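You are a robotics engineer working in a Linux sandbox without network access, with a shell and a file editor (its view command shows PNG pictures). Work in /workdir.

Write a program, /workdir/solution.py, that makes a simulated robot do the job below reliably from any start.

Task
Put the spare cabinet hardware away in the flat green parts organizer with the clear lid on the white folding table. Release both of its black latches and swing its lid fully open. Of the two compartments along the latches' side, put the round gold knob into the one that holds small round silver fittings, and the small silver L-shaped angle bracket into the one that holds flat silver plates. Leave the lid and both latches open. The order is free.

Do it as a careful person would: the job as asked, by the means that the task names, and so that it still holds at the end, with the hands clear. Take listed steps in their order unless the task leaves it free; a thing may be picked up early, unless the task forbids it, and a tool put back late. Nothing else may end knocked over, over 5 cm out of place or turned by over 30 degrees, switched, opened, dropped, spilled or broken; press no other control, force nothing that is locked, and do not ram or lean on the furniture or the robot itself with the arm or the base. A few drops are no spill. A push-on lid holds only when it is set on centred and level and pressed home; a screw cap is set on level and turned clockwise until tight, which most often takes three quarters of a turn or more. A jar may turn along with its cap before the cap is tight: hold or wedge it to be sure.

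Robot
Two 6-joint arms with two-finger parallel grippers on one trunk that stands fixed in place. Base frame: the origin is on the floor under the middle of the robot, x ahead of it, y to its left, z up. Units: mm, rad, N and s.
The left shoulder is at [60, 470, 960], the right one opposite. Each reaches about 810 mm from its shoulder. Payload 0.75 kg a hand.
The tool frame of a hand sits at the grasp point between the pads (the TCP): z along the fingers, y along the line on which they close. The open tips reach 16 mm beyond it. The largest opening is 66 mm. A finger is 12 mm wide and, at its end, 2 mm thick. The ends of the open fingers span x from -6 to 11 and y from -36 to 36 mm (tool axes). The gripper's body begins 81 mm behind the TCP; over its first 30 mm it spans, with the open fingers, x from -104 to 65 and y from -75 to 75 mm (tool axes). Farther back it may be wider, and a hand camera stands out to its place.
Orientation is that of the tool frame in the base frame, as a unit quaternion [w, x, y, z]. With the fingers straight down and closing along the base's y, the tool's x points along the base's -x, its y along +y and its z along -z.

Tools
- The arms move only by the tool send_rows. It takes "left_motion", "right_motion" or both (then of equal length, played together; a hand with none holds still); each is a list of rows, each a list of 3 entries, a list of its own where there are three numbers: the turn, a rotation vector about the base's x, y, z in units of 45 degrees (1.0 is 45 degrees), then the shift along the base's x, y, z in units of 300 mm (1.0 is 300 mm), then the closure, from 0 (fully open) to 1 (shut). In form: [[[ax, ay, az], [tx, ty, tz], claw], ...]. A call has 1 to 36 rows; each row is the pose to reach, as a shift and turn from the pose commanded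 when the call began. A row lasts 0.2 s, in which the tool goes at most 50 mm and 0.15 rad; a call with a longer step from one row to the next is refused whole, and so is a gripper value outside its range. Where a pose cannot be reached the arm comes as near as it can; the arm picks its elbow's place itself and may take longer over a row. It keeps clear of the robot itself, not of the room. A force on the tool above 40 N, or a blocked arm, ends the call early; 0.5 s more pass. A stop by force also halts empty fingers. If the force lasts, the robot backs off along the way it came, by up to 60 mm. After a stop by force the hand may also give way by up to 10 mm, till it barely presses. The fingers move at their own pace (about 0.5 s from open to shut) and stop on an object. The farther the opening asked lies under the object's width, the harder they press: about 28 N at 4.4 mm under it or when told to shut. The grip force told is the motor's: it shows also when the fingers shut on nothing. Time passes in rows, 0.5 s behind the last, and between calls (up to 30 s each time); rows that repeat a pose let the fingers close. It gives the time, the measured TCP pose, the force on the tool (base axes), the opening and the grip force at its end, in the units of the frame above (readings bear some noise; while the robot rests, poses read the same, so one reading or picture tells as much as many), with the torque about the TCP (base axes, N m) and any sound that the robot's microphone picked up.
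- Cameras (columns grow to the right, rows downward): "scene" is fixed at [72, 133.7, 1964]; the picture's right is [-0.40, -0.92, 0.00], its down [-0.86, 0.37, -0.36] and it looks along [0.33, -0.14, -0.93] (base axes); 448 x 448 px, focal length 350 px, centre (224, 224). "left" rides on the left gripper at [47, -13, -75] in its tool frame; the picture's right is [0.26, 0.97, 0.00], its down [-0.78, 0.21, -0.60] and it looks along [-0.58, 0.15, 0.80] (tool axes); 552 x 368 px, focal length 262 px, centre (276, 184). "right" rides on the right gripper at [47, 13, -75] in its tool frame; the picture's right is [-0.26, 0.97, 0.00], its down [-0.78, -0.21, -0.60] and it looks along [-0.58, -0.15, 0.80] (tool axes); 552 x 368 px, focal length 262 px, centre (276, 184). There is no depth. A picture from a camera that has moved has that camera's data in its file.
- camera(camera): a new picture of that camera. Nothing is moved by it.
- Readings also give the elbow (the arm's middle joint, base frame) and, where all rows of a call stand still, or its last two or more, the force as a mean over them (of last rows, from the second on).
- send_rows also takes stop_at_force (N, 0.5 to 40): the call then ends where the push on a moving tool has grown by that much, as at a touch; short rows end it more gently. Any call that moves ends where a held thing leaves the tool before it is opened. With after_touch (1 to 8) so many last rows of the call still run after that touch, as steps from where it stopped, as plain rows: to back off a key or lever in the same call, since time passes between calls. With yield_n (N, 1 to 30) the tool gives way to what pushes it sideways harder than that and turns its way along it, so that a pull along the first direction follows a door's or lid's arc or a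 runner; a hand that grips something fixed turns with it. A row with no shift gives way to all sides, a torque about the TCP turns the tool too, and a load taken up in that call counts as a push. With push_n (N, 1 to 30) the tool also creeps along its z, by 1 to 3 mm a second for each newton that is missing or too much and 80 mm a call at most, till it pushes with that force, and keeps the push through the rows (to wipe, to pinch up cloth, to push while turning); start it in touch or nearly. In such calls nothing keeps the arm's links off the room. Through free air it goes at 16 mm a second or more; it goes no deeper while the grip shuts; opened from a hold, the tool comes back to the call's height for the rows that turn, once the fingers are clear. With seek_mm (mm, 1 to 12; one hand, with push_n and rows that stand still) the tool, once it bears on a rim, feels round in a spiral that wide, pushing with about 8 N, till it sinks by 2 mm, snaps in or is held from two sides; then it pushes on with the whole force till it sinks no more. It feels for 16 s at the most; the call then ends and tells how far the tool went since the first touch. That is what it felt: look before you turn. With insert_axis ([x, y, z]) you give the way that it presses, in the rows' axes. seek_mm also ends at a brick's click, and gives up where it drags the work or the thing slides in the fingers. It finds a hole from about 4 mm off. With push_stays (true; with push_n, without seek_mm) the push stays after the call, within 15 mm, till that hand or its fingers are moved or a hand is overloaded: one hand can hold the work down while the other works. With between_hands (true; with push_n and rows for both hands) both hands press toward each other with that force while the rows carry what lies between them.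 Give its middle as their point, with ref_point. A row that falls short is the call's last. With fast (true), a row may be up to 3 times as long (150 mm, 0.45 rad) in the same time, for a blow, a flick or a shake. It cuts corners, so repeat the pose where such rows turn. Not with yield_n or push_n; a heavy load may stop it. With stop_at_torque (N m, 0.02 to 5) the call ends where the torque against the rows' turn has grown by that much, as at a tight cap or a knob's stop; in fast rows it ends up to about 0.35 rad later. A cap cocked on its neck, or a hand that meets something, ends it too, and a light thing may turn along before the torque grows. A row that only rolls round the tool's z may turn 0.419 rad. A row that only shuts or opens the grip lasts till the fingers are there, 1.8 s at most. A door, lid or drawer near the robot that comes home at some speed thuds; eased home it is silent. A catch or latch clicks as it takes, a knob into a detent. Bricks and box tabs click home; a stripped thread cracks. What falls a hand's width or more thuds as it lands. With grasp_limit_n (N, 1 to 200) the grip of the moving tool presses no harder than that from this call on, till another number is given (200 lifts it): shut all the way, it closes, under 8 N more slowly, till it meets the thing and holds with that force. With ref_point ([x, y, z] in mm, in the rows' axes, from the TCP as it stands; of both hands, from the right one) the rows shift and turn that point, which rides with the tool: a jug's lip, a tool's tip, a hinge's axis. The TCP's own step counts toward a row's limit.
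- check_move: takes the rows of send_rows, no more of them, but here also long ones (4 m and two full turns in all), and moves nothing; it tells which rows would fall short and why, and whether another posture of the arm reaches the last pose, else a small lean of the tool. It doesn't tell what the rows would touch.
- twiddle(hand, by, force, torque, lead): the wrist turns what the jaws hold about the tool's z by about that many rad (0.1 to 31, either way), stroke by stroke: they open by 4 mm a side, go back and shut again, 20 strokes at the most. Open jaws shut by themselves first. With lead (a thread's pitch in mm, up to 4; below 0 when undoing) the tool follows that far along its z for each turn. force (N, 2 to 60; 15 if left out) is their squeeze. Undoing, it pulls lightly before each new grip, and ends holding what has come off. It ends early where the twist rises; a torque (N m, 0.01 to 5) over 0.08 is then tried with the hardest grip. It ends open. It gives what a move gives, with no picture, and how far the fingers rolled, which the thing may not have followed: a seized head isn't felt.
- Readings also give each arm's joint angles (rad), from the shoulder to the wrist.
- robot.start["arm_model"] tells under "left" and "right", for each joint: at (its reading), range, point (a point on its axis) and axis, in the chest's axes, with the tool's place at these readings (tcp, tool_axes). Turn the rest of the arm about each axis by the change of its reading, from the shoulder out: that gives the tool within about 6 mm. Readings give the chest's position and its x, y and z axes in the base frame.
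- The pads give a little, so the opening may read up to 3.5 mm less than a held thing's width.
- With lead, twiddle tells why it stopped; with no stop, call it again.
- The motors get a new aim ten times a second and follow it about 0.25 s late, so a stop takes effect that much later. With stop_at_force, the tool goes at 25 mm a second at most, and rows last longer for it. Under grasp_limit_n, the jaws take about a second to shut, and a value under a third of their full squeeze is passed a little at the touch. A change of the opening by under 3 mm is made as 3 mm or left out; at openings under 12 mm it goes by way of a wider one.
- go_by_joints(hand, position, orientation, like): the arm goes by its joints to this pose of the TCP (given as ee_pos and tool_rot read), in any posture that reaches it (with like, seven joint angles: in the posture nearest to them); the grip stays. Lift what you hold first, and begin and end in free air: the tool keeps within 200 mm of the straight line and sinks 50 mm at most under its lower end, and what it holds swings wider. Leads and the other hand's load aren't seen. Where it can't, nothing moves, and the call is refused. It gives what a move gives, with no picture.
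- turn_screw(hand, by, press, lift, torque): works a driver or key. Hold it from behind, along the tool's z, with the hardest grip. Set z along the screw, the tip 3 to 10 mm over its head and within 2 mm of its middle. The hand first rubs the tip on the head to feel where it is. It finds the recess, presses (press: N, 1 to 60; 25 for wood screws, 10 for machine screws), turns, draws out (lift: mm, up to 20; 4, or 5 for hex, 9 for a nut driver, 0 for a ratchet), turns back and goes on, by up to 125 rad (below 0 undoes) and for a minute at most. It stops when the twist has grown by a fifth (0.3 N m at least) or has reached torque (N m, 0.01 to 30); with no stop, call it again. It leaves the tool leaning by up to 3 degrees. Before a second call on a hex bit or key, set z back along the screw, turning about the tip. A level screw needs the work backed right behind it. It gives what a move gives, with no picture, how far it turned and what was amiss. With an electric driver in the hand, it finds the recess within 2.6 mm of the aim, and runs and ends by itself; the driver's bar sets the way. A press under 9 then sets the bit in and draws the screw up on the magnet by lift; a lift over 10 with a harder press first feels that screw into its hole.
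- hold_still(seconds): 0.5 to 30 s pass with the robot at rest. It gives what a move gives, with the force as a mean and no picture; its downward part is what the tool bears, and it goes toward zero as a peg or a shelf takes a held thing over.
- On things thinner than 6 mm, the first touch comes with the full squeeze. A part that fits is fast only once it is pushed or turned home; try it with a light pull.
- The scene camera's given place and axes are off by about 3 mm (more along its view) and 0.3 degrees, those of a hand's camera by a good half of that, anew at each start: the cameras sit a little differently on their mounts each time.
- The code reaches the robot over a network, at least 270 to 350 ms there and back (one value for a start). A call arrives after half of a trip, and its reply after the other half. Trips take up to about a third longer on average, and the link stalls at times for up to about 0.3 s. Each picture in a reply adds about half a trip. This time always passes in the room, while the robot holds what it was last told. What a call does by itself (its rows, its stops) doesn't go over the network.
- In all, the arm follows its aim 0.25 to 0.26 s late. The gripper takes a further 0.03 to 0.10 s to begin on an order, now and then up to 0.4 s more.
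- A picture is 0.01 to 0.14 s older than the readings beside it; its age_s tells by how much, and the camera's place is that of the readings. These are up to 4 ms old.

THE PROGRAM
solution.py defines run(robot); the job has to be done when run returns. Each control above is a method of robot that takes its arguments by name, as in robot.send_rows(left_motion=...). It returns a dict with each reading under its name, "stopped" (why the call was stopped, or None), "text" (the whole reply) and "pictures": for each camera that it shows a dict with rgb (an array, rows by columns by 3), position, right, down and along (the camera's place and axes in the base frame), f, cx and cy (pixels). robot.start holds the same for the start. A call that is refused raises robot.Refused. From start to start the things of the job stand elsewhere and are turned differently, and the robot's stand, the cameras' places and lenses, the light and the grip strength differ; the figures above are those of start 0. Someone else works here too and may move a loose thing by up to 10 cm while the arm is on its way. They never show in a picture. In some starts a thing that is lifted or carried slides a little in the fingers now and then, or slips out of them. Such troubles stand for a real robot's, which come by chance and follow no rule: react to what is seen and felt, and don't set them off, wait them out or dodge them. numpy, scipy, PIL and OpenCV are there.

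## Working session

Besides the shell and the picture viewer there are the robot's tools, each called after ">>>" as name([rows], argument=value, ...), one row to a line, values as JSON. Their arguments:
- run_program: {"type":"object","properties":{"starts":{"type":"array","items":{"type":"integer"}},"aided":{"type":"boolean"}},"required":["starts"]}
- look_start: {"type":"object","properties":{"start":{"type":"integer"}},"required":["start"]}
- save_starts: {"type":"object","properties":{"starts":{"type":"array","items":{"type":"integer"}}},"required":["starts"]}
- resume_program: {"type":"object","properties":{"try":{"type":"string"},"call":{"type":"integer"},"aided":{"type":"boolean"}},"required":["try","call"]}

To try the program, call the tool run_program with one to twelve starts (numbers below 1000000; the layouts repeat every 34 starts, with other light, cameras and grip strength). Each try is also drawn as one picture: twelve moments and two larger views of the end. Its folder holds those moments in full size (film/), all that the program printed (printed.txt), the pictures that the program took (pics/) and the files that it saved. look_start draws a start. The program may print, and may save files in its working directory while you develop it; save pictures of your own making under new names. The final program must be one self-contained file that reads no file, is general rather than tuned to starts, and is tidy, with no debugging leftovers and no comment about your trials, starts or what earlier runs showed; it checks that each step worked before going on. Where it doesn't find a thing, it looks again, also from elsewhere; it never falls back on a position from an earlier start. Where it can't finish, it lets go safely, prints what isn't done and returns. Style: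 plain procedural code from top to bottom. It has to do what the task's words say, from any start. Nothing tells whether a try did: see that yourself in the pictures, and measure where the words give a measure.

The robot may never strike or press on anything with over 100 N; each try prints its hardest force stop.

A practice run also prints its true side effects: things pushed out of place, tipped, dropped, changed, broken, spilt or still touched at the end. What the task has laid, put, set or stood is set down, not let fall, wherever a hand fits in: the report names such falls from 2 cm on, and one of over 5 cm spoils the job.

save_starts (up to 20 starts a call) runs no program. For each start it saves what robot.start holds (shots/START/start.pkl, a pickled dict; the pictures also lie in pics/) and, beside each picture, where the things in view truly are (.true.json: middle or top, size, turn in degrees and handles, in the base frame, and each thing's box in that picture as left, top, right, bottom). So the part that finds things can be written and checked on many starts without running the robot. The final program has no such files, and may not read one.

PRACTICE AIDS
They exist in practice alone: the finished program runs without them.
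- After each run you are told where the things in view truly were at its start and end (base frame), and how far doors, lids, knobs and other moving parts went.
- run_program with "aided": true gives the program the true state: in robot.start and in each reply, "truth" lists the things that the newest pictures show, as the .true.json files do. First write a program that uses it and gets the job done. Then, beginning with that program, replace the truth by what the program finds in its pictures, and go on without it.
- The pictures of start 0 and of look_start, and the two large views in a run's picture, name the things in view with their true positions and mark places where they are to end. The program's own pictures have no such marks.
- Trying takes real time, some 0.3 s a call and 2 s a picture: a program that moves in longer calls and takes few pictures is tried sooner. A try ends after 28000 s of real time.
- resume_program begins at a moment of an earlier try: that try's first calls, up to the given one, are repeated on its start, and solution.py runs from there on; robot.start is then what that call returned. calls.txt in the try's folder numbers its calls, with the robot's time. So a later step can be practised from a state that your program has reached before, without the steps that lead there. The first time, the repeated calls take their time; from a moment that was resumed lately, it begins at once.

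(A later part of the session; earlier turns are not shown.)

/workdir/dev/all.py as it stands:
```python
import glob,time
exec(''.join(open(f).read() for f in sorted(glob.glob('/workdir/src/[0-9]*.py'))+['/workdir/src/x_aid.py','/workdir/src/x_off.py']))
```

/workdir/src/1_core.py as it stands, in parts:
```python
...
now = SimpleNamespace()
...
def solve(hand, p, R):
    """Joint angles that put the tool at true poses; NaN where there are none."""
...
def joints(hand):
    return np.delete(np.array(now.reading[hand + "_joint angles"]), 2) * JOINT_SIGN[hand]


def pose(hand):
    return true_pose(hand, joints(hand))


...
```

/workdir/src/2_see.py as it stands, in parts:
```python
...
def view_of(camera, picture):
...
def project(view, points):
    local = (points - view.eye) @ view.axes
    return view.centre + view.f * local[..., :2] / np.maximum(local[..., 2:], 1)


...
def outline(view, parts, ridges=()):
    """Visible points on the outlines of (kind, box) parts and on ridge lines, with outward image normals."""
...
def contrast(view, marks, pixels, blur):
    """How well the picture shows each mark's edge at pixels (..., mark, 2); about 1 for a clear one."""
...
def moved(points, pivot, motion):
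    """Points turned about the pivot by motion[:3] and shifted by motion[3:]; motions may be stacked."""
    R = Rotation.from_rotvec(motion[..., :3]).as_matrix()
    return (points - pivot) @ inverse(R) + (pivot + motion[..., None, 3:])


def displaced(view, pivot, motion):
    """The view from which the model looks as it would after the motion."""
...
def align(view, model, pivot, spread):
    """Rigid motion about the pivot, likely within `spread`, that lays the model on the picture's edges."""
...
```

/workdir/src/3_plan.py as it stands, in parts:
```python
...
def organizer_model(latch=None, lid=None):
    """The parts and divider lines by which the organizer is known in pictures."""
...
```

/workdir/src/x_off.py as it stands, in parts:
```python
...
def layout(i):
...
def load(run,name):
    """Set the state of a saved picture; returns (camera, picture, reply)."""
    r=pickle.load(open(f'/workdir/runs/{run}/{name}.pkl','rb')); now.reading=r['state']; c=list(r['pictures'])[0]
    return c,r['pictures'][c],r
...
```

View /workdir/dev/m.png

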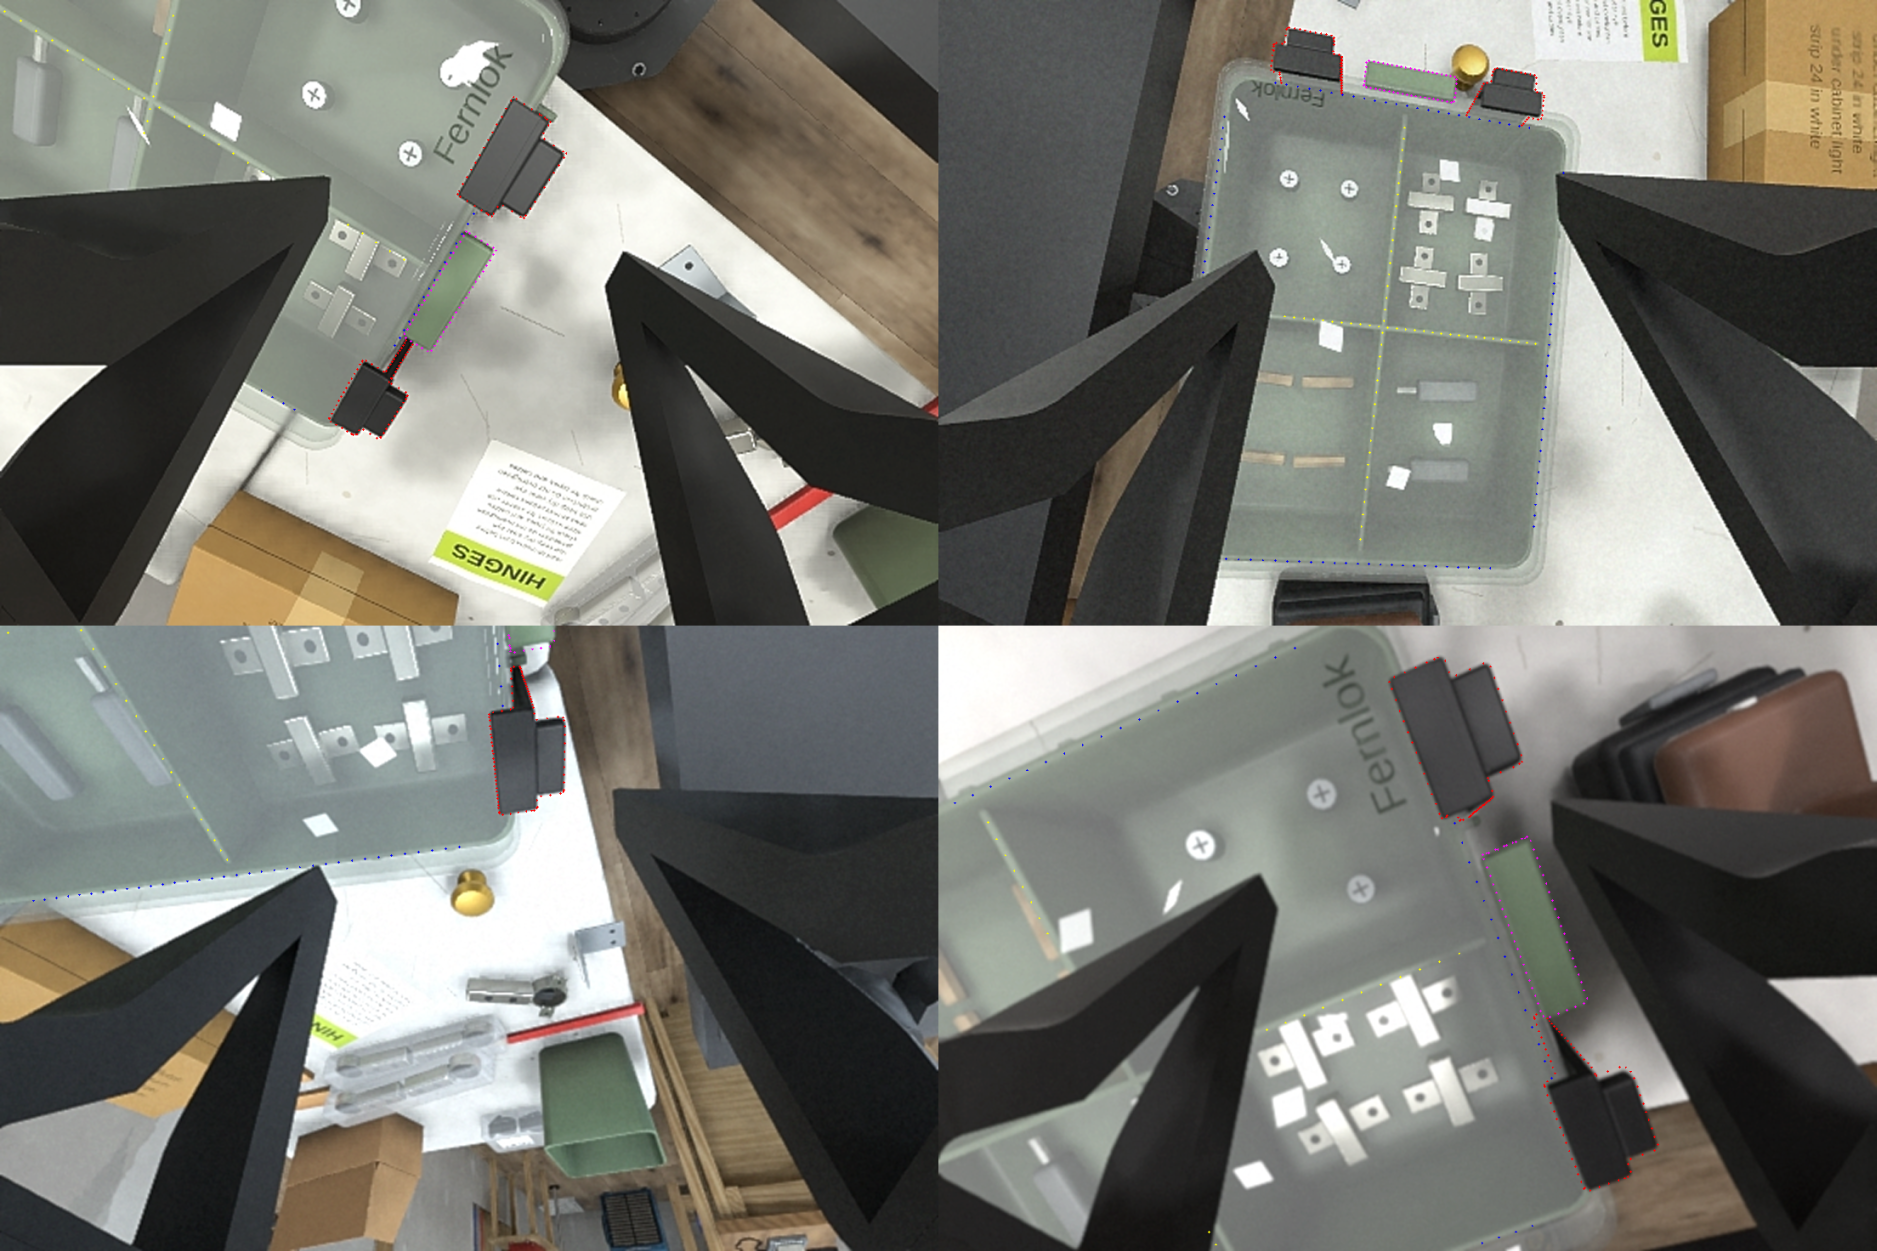

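```bash
cat > /workdir/dev/t2.py <<'EOF'
exec(open('/workdir/dev/all.py').read())
import os,collections
rows=[]; keys={}; fits=[]
for st in (1,3,7,15,22,30):
    layout(st)
    for n in ['l0','l1','l2','l3','l4','r0','r1','r2','r3','r4']:
        if not os.path.exists(f'/workdir/runs/014_start{st}/{n}.pkl'): continue
        h,pic,r=load(f'014_start{st}',n); v=view_of(h,pic); p,R=pose(h)
        m,sc=align(v,organizer_model(),p,[.05]*3+[6,6,6]); fits.append((st,n,h,joints(h),m,sc,now.aim[h]))
        d=displaced(v,p,m); mk=outline(d,*organizer_model())
        steps=np.arange(-3,3.1,.125); s0=project(d,mk.points); prof=contrast(d,mk,s0+steps[:,None,None]*mk.normal,0.9)
        b=prof.argmax(0); w=np.clip(prof.max(0),0,1)**2*(np.abs(steps[b])<2.9); e=steps[b]
        Jp=np.array([((project(d,moved(mk.points,p,np.eye(6)[k]*1e-4))-s0)*mk.normal).sum(-1)/1e-4 for k in range(6)]).T
        loc=(mk.points-now.origin)@now.axes; Jm=collections.defaultdict(lambda:np.zeros(len(e)))
        for ax in range(3):
            g=((project(d,mk.points+1e-3*now.axes[:,ax])-s0)*mk.normal).sum(-1)/1e-3
            for i in range(len(e)):
                val=loc[i,ax]; sg=1
                if ax==1: sg=np.sign(val); val=abs(val)
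                if abs(g[i])<1e-3: continue
                Jm[(int(mk.kind[i]),ax,round(val,2))][i]=g[i]*sg
        rows.append((Jp,dict(Jm),e,w))
cnt=collections.Counter()
for Jp,Jm,e,w in rows:
    for k,x in Jm.items(): cnt[k]+=(x**2*w).sum()
ks=sorted(k for k in cnt if cnt[k]>25 and not(k[1]==1 and k[2]==0)); x=np.zeros(len(ks)); res=[e*0 for _,_,e,_ in rows]
for it in range(8):
    A=np.eye(len(ks))*0.5; B=np.zeros(len(ks)); st=[]
    for (Jp,Jm,e,w),r in zip(rows,res):
        M=np.array([Jm.get(k,0*e) for k in ks]).T; ww=w/(1+(r/0.7)**2); H=np.linalg.inv((Jp.T*ww)@Jp+np.diag([100]*3+[0.01]*3)); P=Jp@H@(Jp.T*ww)
        A+=(M.T*ww)@(M-P@M); B+=(M.T*ww)@(e-P@e); st.append((M,P))
    fix=[i for i,k in enumerate(ks) if k==(0,2,978.0)]
    for i in fix: A[i,i]+=1e4
    # latch centre stays at v=65
    c=np.array([k[0]==0 and k[1]==1 and k[2] in(45,85) for k in ks])*1.; A+=1e4*np.outer(c,c)
    c=np.array([k==(0,0,156.) or k==(0,0,160.) for k in ks])*1.; A+=5*np.outer(c,c)
    x=np.linalg.solve(A,B); res=[(e-M@x)-P@(e-M@x) for (M,P),(_,_,e,_) in zip(st,rows)]
sd=np.sqrt(np.diag(np.linalg.inv(A)))
for k,a,s in zip(ks,x,sd): print('BLACK TAB CASE RIDGE'.split()[k[0]],'uvz'[k[1]],k[2],'-> %.1f +-%.1f'%(k[2]+a,s))
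print(np.median(np.abs(np.concatenate(res))))
pickle.dump(fits,open('/workdir/dev/fits.pkl','wb'))
EOF
python3 /workdir/dev/t2.py
```

```text
BLACK u 144.0 -> 144.5 +-0.2
BLACK u 156.0 -> 155.9 +-0.2
BLACK u 160.0 -> 160.3 +-0.2
BLACK u 171.0 -> 171.3 +-0.2
BLACK v 45.0 -> 45.2 +-0.0
BLACK v 51.0 -> 51.4 +-0.1
BLACK v 79.0 -> 78.5 +-0.1
BLACK v 85.0 -> 84.8 +-0.0
BLACK z 972.0 -> 972.8 +-0.2
BLACK z 975.0 -> 975.1 +-0.2
BLACK z 978.0 -> 978.0 +-0.0
TAB u 154.0 -> 153.0 +-0.2
TAB u 169.5 -> 169.6 +-0.2
TAB v 30.0 -> 30.0 +-0.0
TAB z 959.0 -> 960.9 +-0.1
TAB z 963.0 -> 962.5 +-0.1
CASE u -150.0 -> -155.4 +-0.4
CASE u 150.0 -> 151.5 +-0.2
CASE v 115.0 -> 116.8 +-0.1
CASE z 952.0 -> 951.2 +-0.2
RIDGE u -0.0 -> -1.7 +-0.2
RIDGE z 952.0 -> 946.2 +-0.2
0.3716135936899124
```

```bash
cd /workdir; ls; ls src dev runs; wc -l src/*.py; cat src/1_core.py
```

```text
dev
pics
runs
shots
solution.py
src
start0
dev:
all.py
ba1.py
base.py
e12.py
e13.py
e14.py
fits.pkl
kin.py
m.png
m2.png
mont.py
mot.py
sheet0.png
sheet1.png
sheet2.png
t1.py
t2.py
tab.py
z.png
z0.png
zoom.py

runs:
003_start1
004_start1
005_start1
006_start1
007_start1
008_start1
009_start1
010_start1
011_start1
012_start19
012_start25
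012_start9
013_start1
013_start19
013_start25
013_start9
014_start1
014_start15
014_start22
014_start3
014_start30
014_start7

src:
1_core.py
2_see.py
3_plan.py
4_act.py
5_look.py
x_aid.py
x_off.py
  304 src/1_core.py
  192 src/2_see.py
   81 src/3_plan.py
   24 src/4_act.py
   17 src/5_look.py
   28 src/x_aid.py
   26 src/x_off.py
  672 total
"""Open the parts organizer and put the knob and the angle bracket away in it.

Lengths are in mm. The organizer's frame has its origin on the floor under the
middle of the shut lid, u pointing out of the latches' side, and v = Z x u.
"""
from types import SimpleNamespace

import cv2
import numpy as np
from scipy.spatial.transform import Rotation

X, Y, Z = np.eye(3)
HANDS = ("left", "right")
OTHER = {"left": "right", "right": "left"}
TABLE = 880.0
now = SimpleNamespace()


class Trouble(Exception):
    """A step could not be done."""


# ---------------------------------------------------------------- geometry

def unit(v):
    v = np.asarray(v, float)
    return v / np.linalg.norm(v, axis=-1, keepdims=True)


def norm(v):
    return np.linalg.norm(v, axis=-1)


def turn(axis, angle):
    """Rotation matrices about unit axes; both arguments broadcast."""
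    vec = np.asarray(axis, float) * np.asarray(angle, float)[..., None]
    return Rotation.from_rotvec(vec.reshape(-1, 3)).as_matrix().reshape(vec.shape + (3,))


def rotvec(R):
    return Rotation.from_matrix(R.reshape(-1, 3, 3)).as_rotvec().reshape(R.shape[:-1])


def apply(R, v):
    return np.einsum("...ij,...j->...i", R, v)


def inverse(R):
    return np.swapaxes(R, -1, -2)


def grid(*values):
    """Every combination of the values, as one flat array for each argument."""
    return [g.ravel() for g in np.meshgrid(*values, indexing="ij")]


def attitudes(most, step, rolls):
    """Tool orientations that lean up to `most` degrees from straight down."""
    found = []
    for tilt in np.radians(np.arange(0, most + 1, step)):
        count = max(1, int(2 * np.pi * np.sin(tilt) / np.radians(step)))
        heading, roll = grid(np.arange(count) * 2 * np.pi / count, np.arange(rolls) * 2 * np.pi / rolls)
        found.append(turn(apply(turn(Z, heading), X), tilt) @ turn(Z, roll) @ turn(Y, np.pi))
    return np.concatenate(found)


def tilt_of(R):
    return np.degrees(np.arccos(np.clip(-R[..., 2, 2], -1, 1)))


def box(origin, axes, low, high):
    low, high = np.array(low, float), np.array(high, float)
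    return origin + axes @ (low + high) / 2, axes, (high - low) / 2


def box_gap(points, boxes):
    """Signed distance from the points to the nearest box."""
    gap = np.full(points.shape[:-1], 1e3)
    for centre, axes, half in boxes:
        out = np.abs((points - centre) @ axes) - half
        gap = np.minimum(gap, norm(np.maximum(out, 0)) + np.minimum(out.max(-1), 0))
    return gap


# ---------------------------------------------------------------- the arms

SHOULDER = {"left": np.array([60.0, 470, 960]), "right": np.array([60.0, -470, 960])}
JOINT_SIGN = {"left": np.array([-1, 1, 1, -1, 1, -1]), "right": np.ones(6)}
JOINT_LOW = np.array([-2.9, -1.7, 0.42, -2.9, 0.2, -2.95])
JOINT_HIGH = np.array([2.9, 1.17, 2.9, 2.9, 2.15, 2.95])
UPPER_ARM, CRANK, FOREARM, HAND = np.hypot(300, 60), np.arctan2(60, 300), 300.0, 200.0
# A joint comes to rest SAG beyond its command, less PLAY in the way it last moved.
SAG = np.array([2, 13, 9, -4, -2, 3]) * 1e-3
PLAY = np.array([4, 18, 15, 4, 8, 6]) * 1e-3
# Spheres (x, y, z, radius) that fill one shut finger, and the rest of the hand.
FINGER = np.array([
    [2.5, 1, 11, 4], [-1, 3, 1, 5], [6, 3, 1, 5], [-3, 5, -10, 6.5], [8, 5, -10, 6.5],
    [-5, 7.5, -20, 8], [11, 7.5, -20, 8], [-6, 10, -33, 11], [14, 10, -33, 11],
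    [-6, 12.5, -48, 13], [17, 12.5, -48, 13], [-1, 13, -68, 13], [13, 13, -68, 13]])
PALM = np.array(
    [[x, y, -89, 13] for x in (-9, 22) for y in range(-64, 65, 16)]
    + [[x, y, -122, 24] for x in (-88, -66, -42) for y in (-6, 6)]
    + [[-4, -12, -118, 28], [-4, 12, -118, 28], [35, 0, -100, 20], [48, 13, -76, 20],
       [0, 0, -155, 36], [0, 0, -180, 36], [0, 0, -205, 38]], float)
FINGERS = 2 * len(FINGER)
TIP = np.array([2.5, 0, 15])


def forward(hand, q):
    """Tool position, tool orientation and elbow, as the motors tell them."""
    q = np.asarray(q, float)
    waist = turn(Z, q[..., 0])
    elbow = SHOULDER[hand] + UPPER_ARM * (waist @ turn(Y, q[..., 1] + CRANK))[..., 2]
    fore = waist @ turn(Y, q[..., 1] + q[..., 2] - np.pi / 2)
    R = fore @ turn(X, q[..., 3]) @ turn(Y, q[..., 4]) @ turn(X, q[..., 5]) @ turn(Y, np.pi / 2)
    return elbow + FOREARM * fore[..., 0] + HAND * R[..., 2], R, elbow


def true_pose(hand, q):
    """Tool pose corrected by what the hand's camera has shown of the arm's error."""
    p, R, _ = forward(hand, q)
    return p + now.offset[hand], R @ now.skew[hand]


def solve(hand, p, R):
    """Joint angles that put the tool at true poses; NaN where there are none."""
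    R = R @ now.skew[hand].T
    w = p - now.offset[hand] - HAND * R[..., 2] - SHOULDER[hand]
    cosine = (norm(w) ** 2 - UPPER_ARM ** 2 - FOREARM ** 2) / (2 * UPPER_ARM * FOREARM)
    bend = np.arccos(np.clip(cosine, -1, 1))
    waist = np.arctan2(w[..., 1], w[..., 0])
    lift = (np.arctan2(norm(w[..., :2]), w[..., 2])
            - np.arctan2(FOREARM * np.sin(bend), UPPER_ARM + FOREARM * np.cos(bend)))
    M = inverse(turn(Z, waist) @ turn(Y, lift + bend - np.pi / 2)) @ R @ turn(Y, -np.pi / 2)
    q = np.stack([waist, lift - CRANK, bend + CRANK, np.arctan2(M[..., 1, 0], -M[..., 2, 0]),
                  np.arccos(np.clip(M[..., 0, 0], -1, 1)), np.arctan2(M[..., 0, 1], M[..., 0, 2])], -1)
    return np.where(within_limits(q)[..., None], q, np.nan)


def within_limits(q):
    return np.all((q > JOINT_LOW) & (q < JOINT_HIGH), -1)


def continuous(q):
    """Whether paths of joint angles (..., step, joint) are complete and have no jumps."""
    return np.all(np.abs(np.diff(q, axis=-2)) < 0.9, (-1, -2))


def joints(hand):
    return np.delete(np.array(now.reading[hand + "_joint angles"]), 2) * JOINT_SIGN[hand]


def pose(hand):
    return true_pose(hand, joints(hand))


def width(hand):
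    return now.reading[hand + "_width"]


def hand_spheres(hand, opening):
    finger = FINGER + [0, opening / 2, 0, 0]
    palm = PALM * [1, 1 if hand == "right" else -1, 1, 1]
    return np.concatenate([finger, finger * [1, -1, 1, 1], palm])


def body(hand, q, opening):
    """Centres and radii of spheres that fill the hand and the arm."""
    p, R = true_pose(hand, q)
    elbow, wrist = forward(hand, q)[2][..., None, :], (p - HAND * R[..., 2])[..., None, :]
    own, along = hand_spheres(hand, opening), np.linspace(0, 1, 8)[1:, None]
    centres = [p[..., None, :] + own[:, :3] @ inverse(R), wrist + along * (elbow - wrist),
               elbow + along[:5] * (SHOULDER[hand] - elbow)]
    return np.concatenate(centres, -2), np.concatenate([own[:, 3], np.full(12, 36.0)])


def room_gap(hand, q, opening, boxes, first=0):
    """Clearance between boxes and the arm, from its sphere number `first` on."""
    centres, radii = body(hand, q, opening)
    return (box_gap(centres[..., first:, :], boxes) - radii[first:]).min(-1)


def arm_gap(hand, q, opening, other):
    """Clearance between the arm and the spheres of the other one."""
    centres, radii = body(hand, q, opening)
    square = (centres ** 2).sum(-1)[..., None] + (other[0] ** 2).sum(-1) - 2 * centres @ other[0].T
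    return (np.sqrt(np.maximum(square, 0)) - radii[:, None] - other[1]).min((-1, -2))


def other_arm(hand):
    return body(OTHER[hand], joints(OTHER[hand]), width(OTHER[hand]))


# ---------------------------------------------------------------- moving

def send(hand, path, claw=None, **options):
    """Command the joint angles of `path`, in as many rows as they need."""
    claw = now.claw[hand] if claw is None else claw
    now.claw[hand] = claw
    steps, last = [], now.aim[hand]
    for q in path:
        p, R, _ = forward(hand, np.linspace(last, q, 9))
        size = max(norm(np.diff(p, axis=0)).max() / 46, norm(rotvec(R[1:] @ inverse(R[:-1]))).max() / 0.14)
        steps += list(np.linspace(last, q, int(8 * size) + 2)[1:])
        last = q
    for i in range(0, len(steps), 36):
        p0, R0, _ = forward(hand, now.aim[hand])
        p, R, _ = forward(hand, steps[i:i + 36])
        rows = [[(a / (np.pi / 4)).tolist(), (b / 300).tolist(), float(claw)]
                for a, b in zip(rotvec(R @ R0.T), p - p0)]
        now.reading = now.robot.send_rows(**{hand + "_motion": rows}, **options)
        now.aim[hand] = steps[i:i + 36][-1]
        if now.reading["stopped"] or "push_n" in options:
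            now.adrift[hand] = True
        if now.reading["stopped"]:
            now.aim[hand] = joints(hand) - SAG
            return False
    return True


def follow(hand, path, claw=None, **options):
    """Move through joint angles, leading each joint by its play."""
    last = joints(hand)
    lead, led = now.aim[hand] - last, []
    for q in path:
        moves = np.abs(q - last) > 0.002
        lead = np.where(moves, np.sign(q - last) * PLAY - SAG, lead)
        last = np.where(moves, q, last)
        led.append(q + lead)
    return send(hand, led, claw, **options)


def settle(hand, q, tolerance=1.5):
    """Take out what is left between the joints and their goal."""
    for _ in range(2):
        if norm(forward(hand, q)[0] - forward(hand, joints(hand))[0]) < tolerance:
            break
        error, lead = q - joints(hand), now.aim[hand] - joints(hand) + SAG
        taut = np.sign(error) * lead > 0.4 * PLAY
        step = np.where(taut, error, error + np.sign(error) * 0.8 * PLAY - lead)
        send(hand, [now.aim[hand] + np.where(np.abs(error) < 0.0015, 0, step)])


def anchor(hand):
    """In free air, make the command known again after a stop or a push has shifted it."""
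    if now.adrift[hand]:
        q = np.clip(joints(hand) - SAG, JOINT_LOW, JOINT_HIGH)
        p, R, _ = forward(hand, q)
        now.reading = now.robot.go_by_joints(
            hand=hand, position=p.tolist(), orientation=np.roll(Rotation.from_matrix(R).as_quat(), 1).tolist(),
            like=np.insert(q * JOINT_SIGN[hand], 2, 0).tolist())
        now.aim[hand], now.adrift[hand] = q, False


def straight(hand, p, R=None, step=25.0):
    """Joint angles along a straight line from where the tool is, as far as they exist."""
    p0, R0 = pose(hand)
    vec = np.zeros(3) if R is None else rotvec(R @ R0.T)
    count = int(max(norm(p - p0) / step, norm(vec) / 0.1)) + 1
    share = np.linspace(0, 1, count + 1)[1:]
    path = solve(hand, p0 + share[:, None] * (p - p0), turn(vec, share) @ R0)
    return path[np.isfinite(path[:, 0])]


def path_gap(hand, a, b, opening, boxes, count):
    """Least clearance on straight moves of the joints from a to b."""
    q = np.moveaxis(np.linspace(*np.broadcast_arrays(a, b), count), 0, -2)
    return np.minimum(room_gap(hand, q, opening, boxes), arm_gap(hand, q, opening, other_arm(hand)) - 15).min(-1)


def path_cost(hand, a, b, loaded):
    q = np.moveaxis(np.linspace(*np.broadcast_arrays(a, b), 6), 0, -2)
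    p, R = true_pose(hand, q)
    risk = loaded * (np.maximum(p[..., 2] - 1020, 0) / 40 + np.maximum(now.edge - p[..., 0], 0) / 10)
    return (norm(np.diff(p, axis=-2)) * (1 + risk[..., 1:])).sum(-1) + 120 * norm(b - a)


def route(hand, goal, opening, boxes, loaded=False):
    """Joint angles of a short way to the goal that keeps clear of the boxes and the other arm."""
    start, random = joints(hand), np.random.default_rng(0)
    ends = path_gap(hand, np.array([start, goal]), np.array([start, goal]), opening, boxes, 1)
    need_a, need_b = np.minimum(ends - 4, 22)
    if path_gap(hand, start, goal, opening, boxes, 40) > min(need_a, need_b):
        return [goal]
    for spread in (0.6, 1.2, 2.0):
        via = start + np.clip(random.uniform(-0.3, 1.3, (400, 1)), 0, 1) * (goal - start)
        via += random.normal(size=(400, 6)) * random.uniform(0.1, spread, (400, 1)) * [.3, .4, .4, .3, .4, .3]
        via = via[within_limits(via)]
        via = via[path_gap(hand, via, via, opening, boxes, 1) > 25][:120]
        if not len(via):
            continue
        first = via[path_gap(hand, start, via, opening, boxes, 14) > need_a]
        second = via[path_gap(hand, via, goal, opening, boxes, 14) > need_b]
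        if not len(first) or not len(second):
            continue
        i, j = grid(range(len(first)), range(len(second)))
        cost = (path_cost(hand, start, first, loaded)[i] + path_cost(hand, first[i], second[j], loaded)
                + path_cost(hand, second, goal, loaded)[j])
        for k in np.argsort(cost)[:150]:
            a, b = first[i[k]], second[j[k]]
            if (path_gap(hand, a, b, opening, boxes, 30) > 22 and path_gap(hand, start, a, opening, boxes, 40) > need_a
                    and path_gap(hand, b, goal, opening, boxes, 40) > need_b):
                return [a, b, goal]
    raise Trouble(f"the {hand} arm has no clear way")
```

```bash
cd /workdir; cat src/2_see.py src/3_plan.py src/4_act.py src/5_look.py
```

```text
# ---------------------------------------------------------------- pictures

def make_view(picture, eye, axes, blockers):
    """A picture with its camera, the arms' spheres that may hide things, and colour channels."""
    logs = np.log(picture["rgb"].astype(np.float32) + 20)
    light, green = logs.mean(-1), logs[..., 1] - (logs[..., 0] + logs[..., 2]) / 2
    return SimpleNamespace(eye=eye, axes=axes, f=picture["f"], centre=np.array([picture["cx"], picture["cy"]]) - 0.5,
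                           size=np.array(light.shape[::-1]), logs=logs, light=light, green=green, blockers=blockers)


def mount(hand):
    """Place and axes of a hand's camera in its tool frame."""
    picture = now.robot.start["pictures"][hand]
    p = np.array(now.robot.start[hand + "_ee_pos"])
    R = Rotation.from_quat(np.roll(now.robot.start[hand + "_tool_rot"], -1)).as_matrix()
    return R.T @ (picture["position"] - p), R.T @ camera_axes(picture)


def camera_axes(picture):
    return Rotation.from_matrix(np.column_stack([picture[k] for k in ("right", "down", "along")])).as_matrix()


def view_of(camera, picture):
    arms = {hand: body(hand, joints(hand), width(hand)) for hand in HANDS}
    if camera == "scene":
        eye, axes = np.array(picture["position"]), camera_axes(picture)
    else:
        (p, R), (place, axes) = pose(camera), mount(camera)
        eye, axes = p + R @ place, R @ axes
        arms[camera] = arms[camera][0][:FINGERS], arms[camera][1][:FINGERS] - 8
    centres, radii = (np.concatenate(part) for part in zip(*arms.values()))
    return make_view(picture, eye, axes, (centres, radii + 10))


def project(view, points):
    local = (points - view.eye) @ view.axes
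    return view.centre + view.f * local[..., :2] / np.maximum(local[..., 2:], 1)


def rays(view, pixels):
    flat = (np.asarray(pixels, float) - view.centre) / view.f
    return unit(np.concatenate([flat, np.ones_like(flat[..., :1])], -1) @ view.axes.T)


def on_level(view, pixels, z):
    ray = rays(view, pixels)
    return view.eye + ray * (z - view.eye[2]) / np.minimum(ray[..., 2:], -1e-3)


def sample(image, pixels):
    flat = np.clip(pixels.reshape(-1, 2), -5, 5000).astype(np.float32)
    padded = np.resize(flat, (len(flat) // 1000 + 1, 1000, 2))
    values = cv2.remap(image, padded, None, cv2.INTER_LINEAR, borderMode=cv2.BORDER_REPLICATE)
    return values.reshape((-1,) + image.shape[2:])[:len(flat)].reshape(pixels.shape[:-1] + image.shape[2:])


def in_sight(view, points):
    """Whether points are in the picture and not behind an arm."""
    pixels, ray = project(view, points), unit(points - view.eye)
    centres, radii = view.blockers
    along = ray @ (centres - view.eye).T
    hidden = ((norm(centres - view.eye) ** 2 - along ** 2 < radii ** 2) & (along > 0)
              & (along < norm(points - view.eye)[..., None] + radii))
    return np.all((pixels > 2) & (pixels < view.size - 3), -1) & ~hidden.any(-1)


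def ray_depths(view, pixels, boxes):
    """How far the pixels' rays go to each of the boxes; inf where they miss."""
    ray, depths = rays(view, pixels), []
    for centre, axes, half in boxes:
        ends = (np.array([-half, half])[:, None] - (view.eye - centre) @ axes) / (ray @ axes + 1e-12)
        near, far = ends.min(0).max(-1), ends.max(0).min(-1)
        depths.append(np.where((near < far) & (far > 0), near, np.inf))
    return np.stack(depths, -1)


# ---------------------------------------------------------------- fitting models to edges

BLACK, TAB, CASE, RIDGE, METAL = range(5)


def box_edges(shape, spacing, inset=0.0):
    """Points along the edges of a box, and the edges' directions."""
    centre, axes, half = shape
    points, ways = [], []
    for k in range(2 if inset else 3):
        reach = half[k] - max(inset, min(1.5, half[k]))
        along, a, b = grid(np.linspace(-reach, reach, int(2 * reach / spacing) + 1), [-1, 1], [-1, 1])
        local = np.roll(np.stack([along, a * half[(k + 1) % 3], b * half[(k + 2) % 3]], -1), k, -1)
        points.append(centre + local @ axes.T)
        ways.append(np.tile(axes[:, k], (len(along), 1)))
    return np.concatenate(points), np.concatenate(ways)


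def outline(view, parts, ridges=()):
    """Visible points on the outlines of (kind, box) parts and on ridge lines, with outward image normals."""
    found = [box_edges(shape, 7, 28) if kind == CASE else box_edges(shape, 3) for kind, shape in parts]
    found += [(np.linspace(a, b, 36), np.tile(unit(b - a), (36, 1))) for a, b in ridges]
    kinds = np.array([kind for kind, _ in parts] + [RIDGE] * len(ridges))
    kind = np.repeat(kinds, [len(points) for points, _ in found])
    points, ways = (np.concatenate(part) for part in zip(*found))
    pixels = project(view, points)
    normal = unit(project(view, points + ways) - pixels + 1e-9)[:, ::-1] * [1, -1]
    boxes = [shape for _, shape in parts]
    seen = []
    for sign in (-1, 1):
        depths = ray_depths(view, pixels + 0.5 * sign * normal, boxes)
        seen.append(np.where(np.isfinite(depths.min(-1)), kinds[depths.argmin(-1)], -1))
    inner, outer = seen[0] == kind, seen[1] == kind
    keep = ((inner != outer) | (kind == RIDGE)) & in_sight(view, points)
    keep &= ray_depths(view, pixels, boxes).min(-1) > norm(points - view.eye) - 3
    normal[outer] *= -1
    return SimpleNamespace(points=points[keep], normal=normal[keep], kind=kind[keep])


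def contrast(view, marks, pixels, blur):
    """How well the picture shows each mark's edge at pixels (..., mark, 2); about 1 for a clear one."""
    channels = {BLACK: -view.light / 0.35, TAB: view.green / 0.035, CASE: view.green / 0.025,
                RIDGE: (view.light + 3 * view.green) / 0.12, METAL: view.metal if hasattr(view, "metal") else None}
    value = np.zeros(pixels.shape[:-1], np.float32)
    for kind in np.unique(marks.kind):
        image, mine = cv2.GaussianBlur(channels[kind], (0, 0), blur), marks.kind == kind
        here, step = pixels[..., mine, :], (0.6 + 1.3 * blur) * marks.normal[mine]
        if kind == RIDGE:
            step = step + 2 * view.f / norm(marks.points[mine] - view.eye)[:, None] * marks.normal[mine]
            value[..., mine] = sample(image, here) - np.maximum(sample(image, here - step), sample(image, here + step))
        else:
            value[..., mine] = sample(image, here - step) - sample(image, here + step)
    return value


def score(view, marks, points, blur=1.0):
    """Mean edge support for the marks when they lie at points (..., mark, 3)."""
    pixels = project(view, points)
    inside = np.all((pixels > 0) & (pixels < view.size - 1), -1)
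    return (np.clip(contrast(view, marks, pixels, blur), -0.3, 1) * inside).sum(-1) / max(len(marks.kind), 10)


def moved(points, pivot, motion):
    """Points turned about the pivot by motion[:3] and shifted by motion[3:]; motions may be stacked."""
    R = Rotation.from_rotvec(motion[..., :3]).as_matrix()
    return (points - pivot) @ inverse(R) + (pivot + motion[..., None, 3:])


def displaced(view, pivot, motion):
    """The view from which the model looks as it would after the motion."""
    R = Rotation.from_rotvec(motion[:3]).as_matrix()
    other = SimpleNamespace(**vars(view))
    other.eye, other.axes = pivot + R.T @ (view.eye - pivot - motion[3:]), R.T @ view.axes
    other.blockers = pivot + (view.blockers[0] - pivot - motion[3:]) @ R, view.blockers[1]
    return other


def refine(view, model, pivot, spread, motion):
    """Pull a rigid motion of the model onto the nearest edges. Returns it and its edge support."""
    for span in (6.0, 3.5, 2.0, 2.0):
        marks = outline(displaced(view, pivot, motion), *model)
        if len(marks.kind) < 12:
            return motion, 0.0
        steps = np.arange(-span, span + 0.1, 0.25)
        start = project(view, moved(marks.points, pivot, motion))
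        profile = contrast(view, marks, start + steps[:, None, None] * marks.normal, 0.9)
        best = (profile * np.exp(-0.5 * (steps[:, None] / (1.5 * span)) ** 2)).argmax(0)
        trust = np.clip(profile.max(0), 0, 1) ** 2 * (np.abs(steps[best]) < span - 0.1)
        goal = start + steps[best, None] * marks.normal
        for _ in range(5):
            trial = motion + np.vstack([np.zeros(6), np.diag(1e-3 * spread)])
            miss = ((project(view, moved(marks.points, pivot, trial)) - goal) * marks.normal).sum(-1)
            slope = (miss[1:] - miss[0]) / 1e-3
            weight = 0.3 * trust / (1 + (miss[0] / (0.3 * span)) ** 2) ** 2
            motion = motion - spread * np.linalg.solve((slope * weight) @ slope.T + np.eye(6),
                                                       (slope * weight) @ miss[0] + motion / spread)
    return motion, score(view, marks, moved(marks.points, pivot, motion))


def align(view, model, pivot, spread):
    """Rigid motion about the pivot, likely within `spread`, that lays the model on the picture's edges."""
    spread, marks = np.array(spread, float), outline(view, *model)
    if len(marks.kind) < 12:
        return np.zeros(6), 0.0
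    every = len(marks.kind) // 150 + 1
    marks = SimpleNamespace(**{name: value[::every] for name, value in vars(marks).items()})
    random = np.random.default_rng(0)
    tries = random.normal(size=(6000, 6)) * random.uniform(0.4, 1.3, (6000, 1))
    for blur, jitter in ((4.0, 0.25), (2.5, 0.12), (1.5, 0)):
        value = score(view, marks, moved(marks.points, pivot, tries * spread), blur) - 0.002 * norm(tries) ** 2
        tries = tries[np.argsort(-value)[:60]]
        if jitter:
            tries = np.concatenate([tries, np.repeat(tries, 40, 0) + jitter * random.normal(size=(2400, 6))])
    return max((refine(view, model, pivot, spread, tries[k] * spread) for k in (0, 3, 12)), key=lambda fit: fit[1])


# ---------------------------------------------------------------- the organizer and its neighbours

LID_TOP, RIM, FLOOR = 975.0, 952.0, 884.0
LID_HINGE, LATCH_HINGE = np.array([-161.0, 0, 954]), np.array([157.7, 0, 925])
LATCH_V, LATCH_LIP = 65.0, 144.0


def at(u, v, z):
    """Base coordinates of points given in the organizer's frame."""
    return now.origin + np.stack(np.broadcast_arrays(u, v, z), -1) @ now.axes.T


def lid_frame(angle):
    """Origin and axes that carry the shut lid's coordinates to where it is at this angle."""
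    R = turn(-Y, np.radians(angle))
    return at(*(LID_HINGE - R @ LID_HINGE)), now.axes @ R


def lid_boxes(angle):
    frame = lid_frame(angle)
    return [box(*frame, [-163, -120, 953], [156, 120, LID_TOP]), box(*frame, [154, -30, 959], [169.5, 30, 963])]


def case_boxes():
    return [box(now.origin, now.axes, [-166, -121, TABLE], [153, 121, RIM])]


def latch_frame(side, angle):
    """Origin and axes of a latch at this angle; shut, they are the organizer's own but for v."""
    R = turn(Y, np.radians(angle))
    return at(*(LATCH_HINGE - R @ LATCH_HINGE + side * LATCH_V * Y)), now.axes @ R


def latch_boxes(side, angle):
    frame = latch_frame(side, angle)
    return [box(*frame, [156, -20, 922], [160, 20, 978]), box(*frame, [LATCH_LIP, -20, 975], [160, 20, 978]),
            box(*frame, [160, -14, 972], [171, 14, 978])]


def organizer_model(latch=None, lid=None):
    """The parts and divider lines by which the organizer is known in pictures."""
    latch = now.latch if latch is None else latch
    parts = [(BLACK, shape) for side in latch for shape in latch_boxes(side, latch[side])]
    parts += [(TAB, lid_boxes(now.lid if lid is None else lid)[1]),
              (CASE, box(now.origin, now.axes, [-150, -115, TABLE], [150, 115, RIM]))]
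    return parts, [(at(-135, 0, RIM), at(135, 0, RIM)), (at(0, -105, RIM), at(0, 105, RIM))]


def neighbour_boxes():
    found = [box(np.zeros(3), np.eye(3), [-2000, -2000, 0], [2000, 2000, TABLE])]
    if now.driver is not None:
        found += [box(*now.driver, [-66, -34, 1034], [100, 34, 1104]), box(*now.driver, [100, -8, 1062], [165, 8, 1080]),
                  box(*now.driver, [-56, -40, TABLE], [66, 40, 945]), box(*now.driver, [-40, -28, 945], [45, 28, 1034])]
    return found


def all_boxes():
    return neighbour_boxes() + case_boxes() + latch_boxes(-1, now.latch[-1]) + latch_boxes(1, now.latch[1]) + lid_boxes(now.lid)


def strain(q):
    """Cost of a posture: a nearly straight arm reads large false forces."""
    return 40 * np.maximum(0.85 - q[..., 2], 0)


def on_tip(point, R):
    """Tool position that puts the lowest corner of the shut fingertips at a point."""
    sink = 4.5 * np.abs(R[..., 2, 0]) + 2 * np.abs(R[..., 2, 1])
    return point - apply(R, TIP) + sink[..., None] * Z


def first_that(cost, test, size=60, most=3000):
    """Index of the cheapest candidate that passes a test, which takes indices in batches."""
    order = np.argsort(cost)[:min(most, np.isfinite(cost).sum())]
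    for i in range(0, len(order), size):
        passed = order[i:i + size][test(order[i:i + size])]
        if len(passed):
            return passed[0]
    return None


def travel(hand, goal, claw=None, loaded=False):
    """Take the arm through free air to joint angles."""
    for _ in range(3):
        anchor(hand)
        opening = width(hand) if claw is None else max(width(hand), 66 * (1 - claw))
        way = [joints(hand)] + route(hand, goal, opening, all_boxes(), loaded)
        path = np.concatenate([np.linspace(a, b, 4)[1:] for a, b in zip(way, way[1:])])
        if follow(hand, path, claw):
            return
        tell(hand, 'travel stopped')
    raise Trouble(f"the {hand} arm is stopped on its way")


def reach(hand, p, R=None, claw=None, step=25.0, exact=False, **options):
    """Move the tool in a straight line."""
    path = straight(hand, p, R, step)
    if not len(path):
        return False
    arrived = follow(hand, path, claw, **options)
    if arrived and exact:
        settle(hand, path[-1])
    return arrived


def plan_view(hand, target, distance, near, toward=-Z, extra=None):
    """Joint angles, close to `near`, from which the hand's camera sees a point above its fingers."""
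    place, axes = mount(hand)
    ray = axes @ unit([0, -0.36, 1])
    R = attitudes(80, 10, 18)
    sight = apply(R, ray)
    q = solve(hand, target - distance * sight - apply(R, place), R)
    cost = np.degrees(np.arccos(np.clip(sight @ toward, -1, 1))) ** 2 / 40 + 12 * norm(q - near) + strain(q)
    if extra is not None:
        cost = cost + extra(R)
    cost[np.isnan(cost)] = np.inf
    line = target - np.linspace(45, distance, 12)[:, None] * sight[:, None]
    k = first_that(cost, lambda i: (room_gap(hand, q[i], 66, all_boxes()) > 28)
                   & (arm_gap(hand, q[i], 66, other_arm(hand)) > 40) & (box_gap(line[i], all_boxes()).min(1) > 8))
    return None if k is None else q[k]
```

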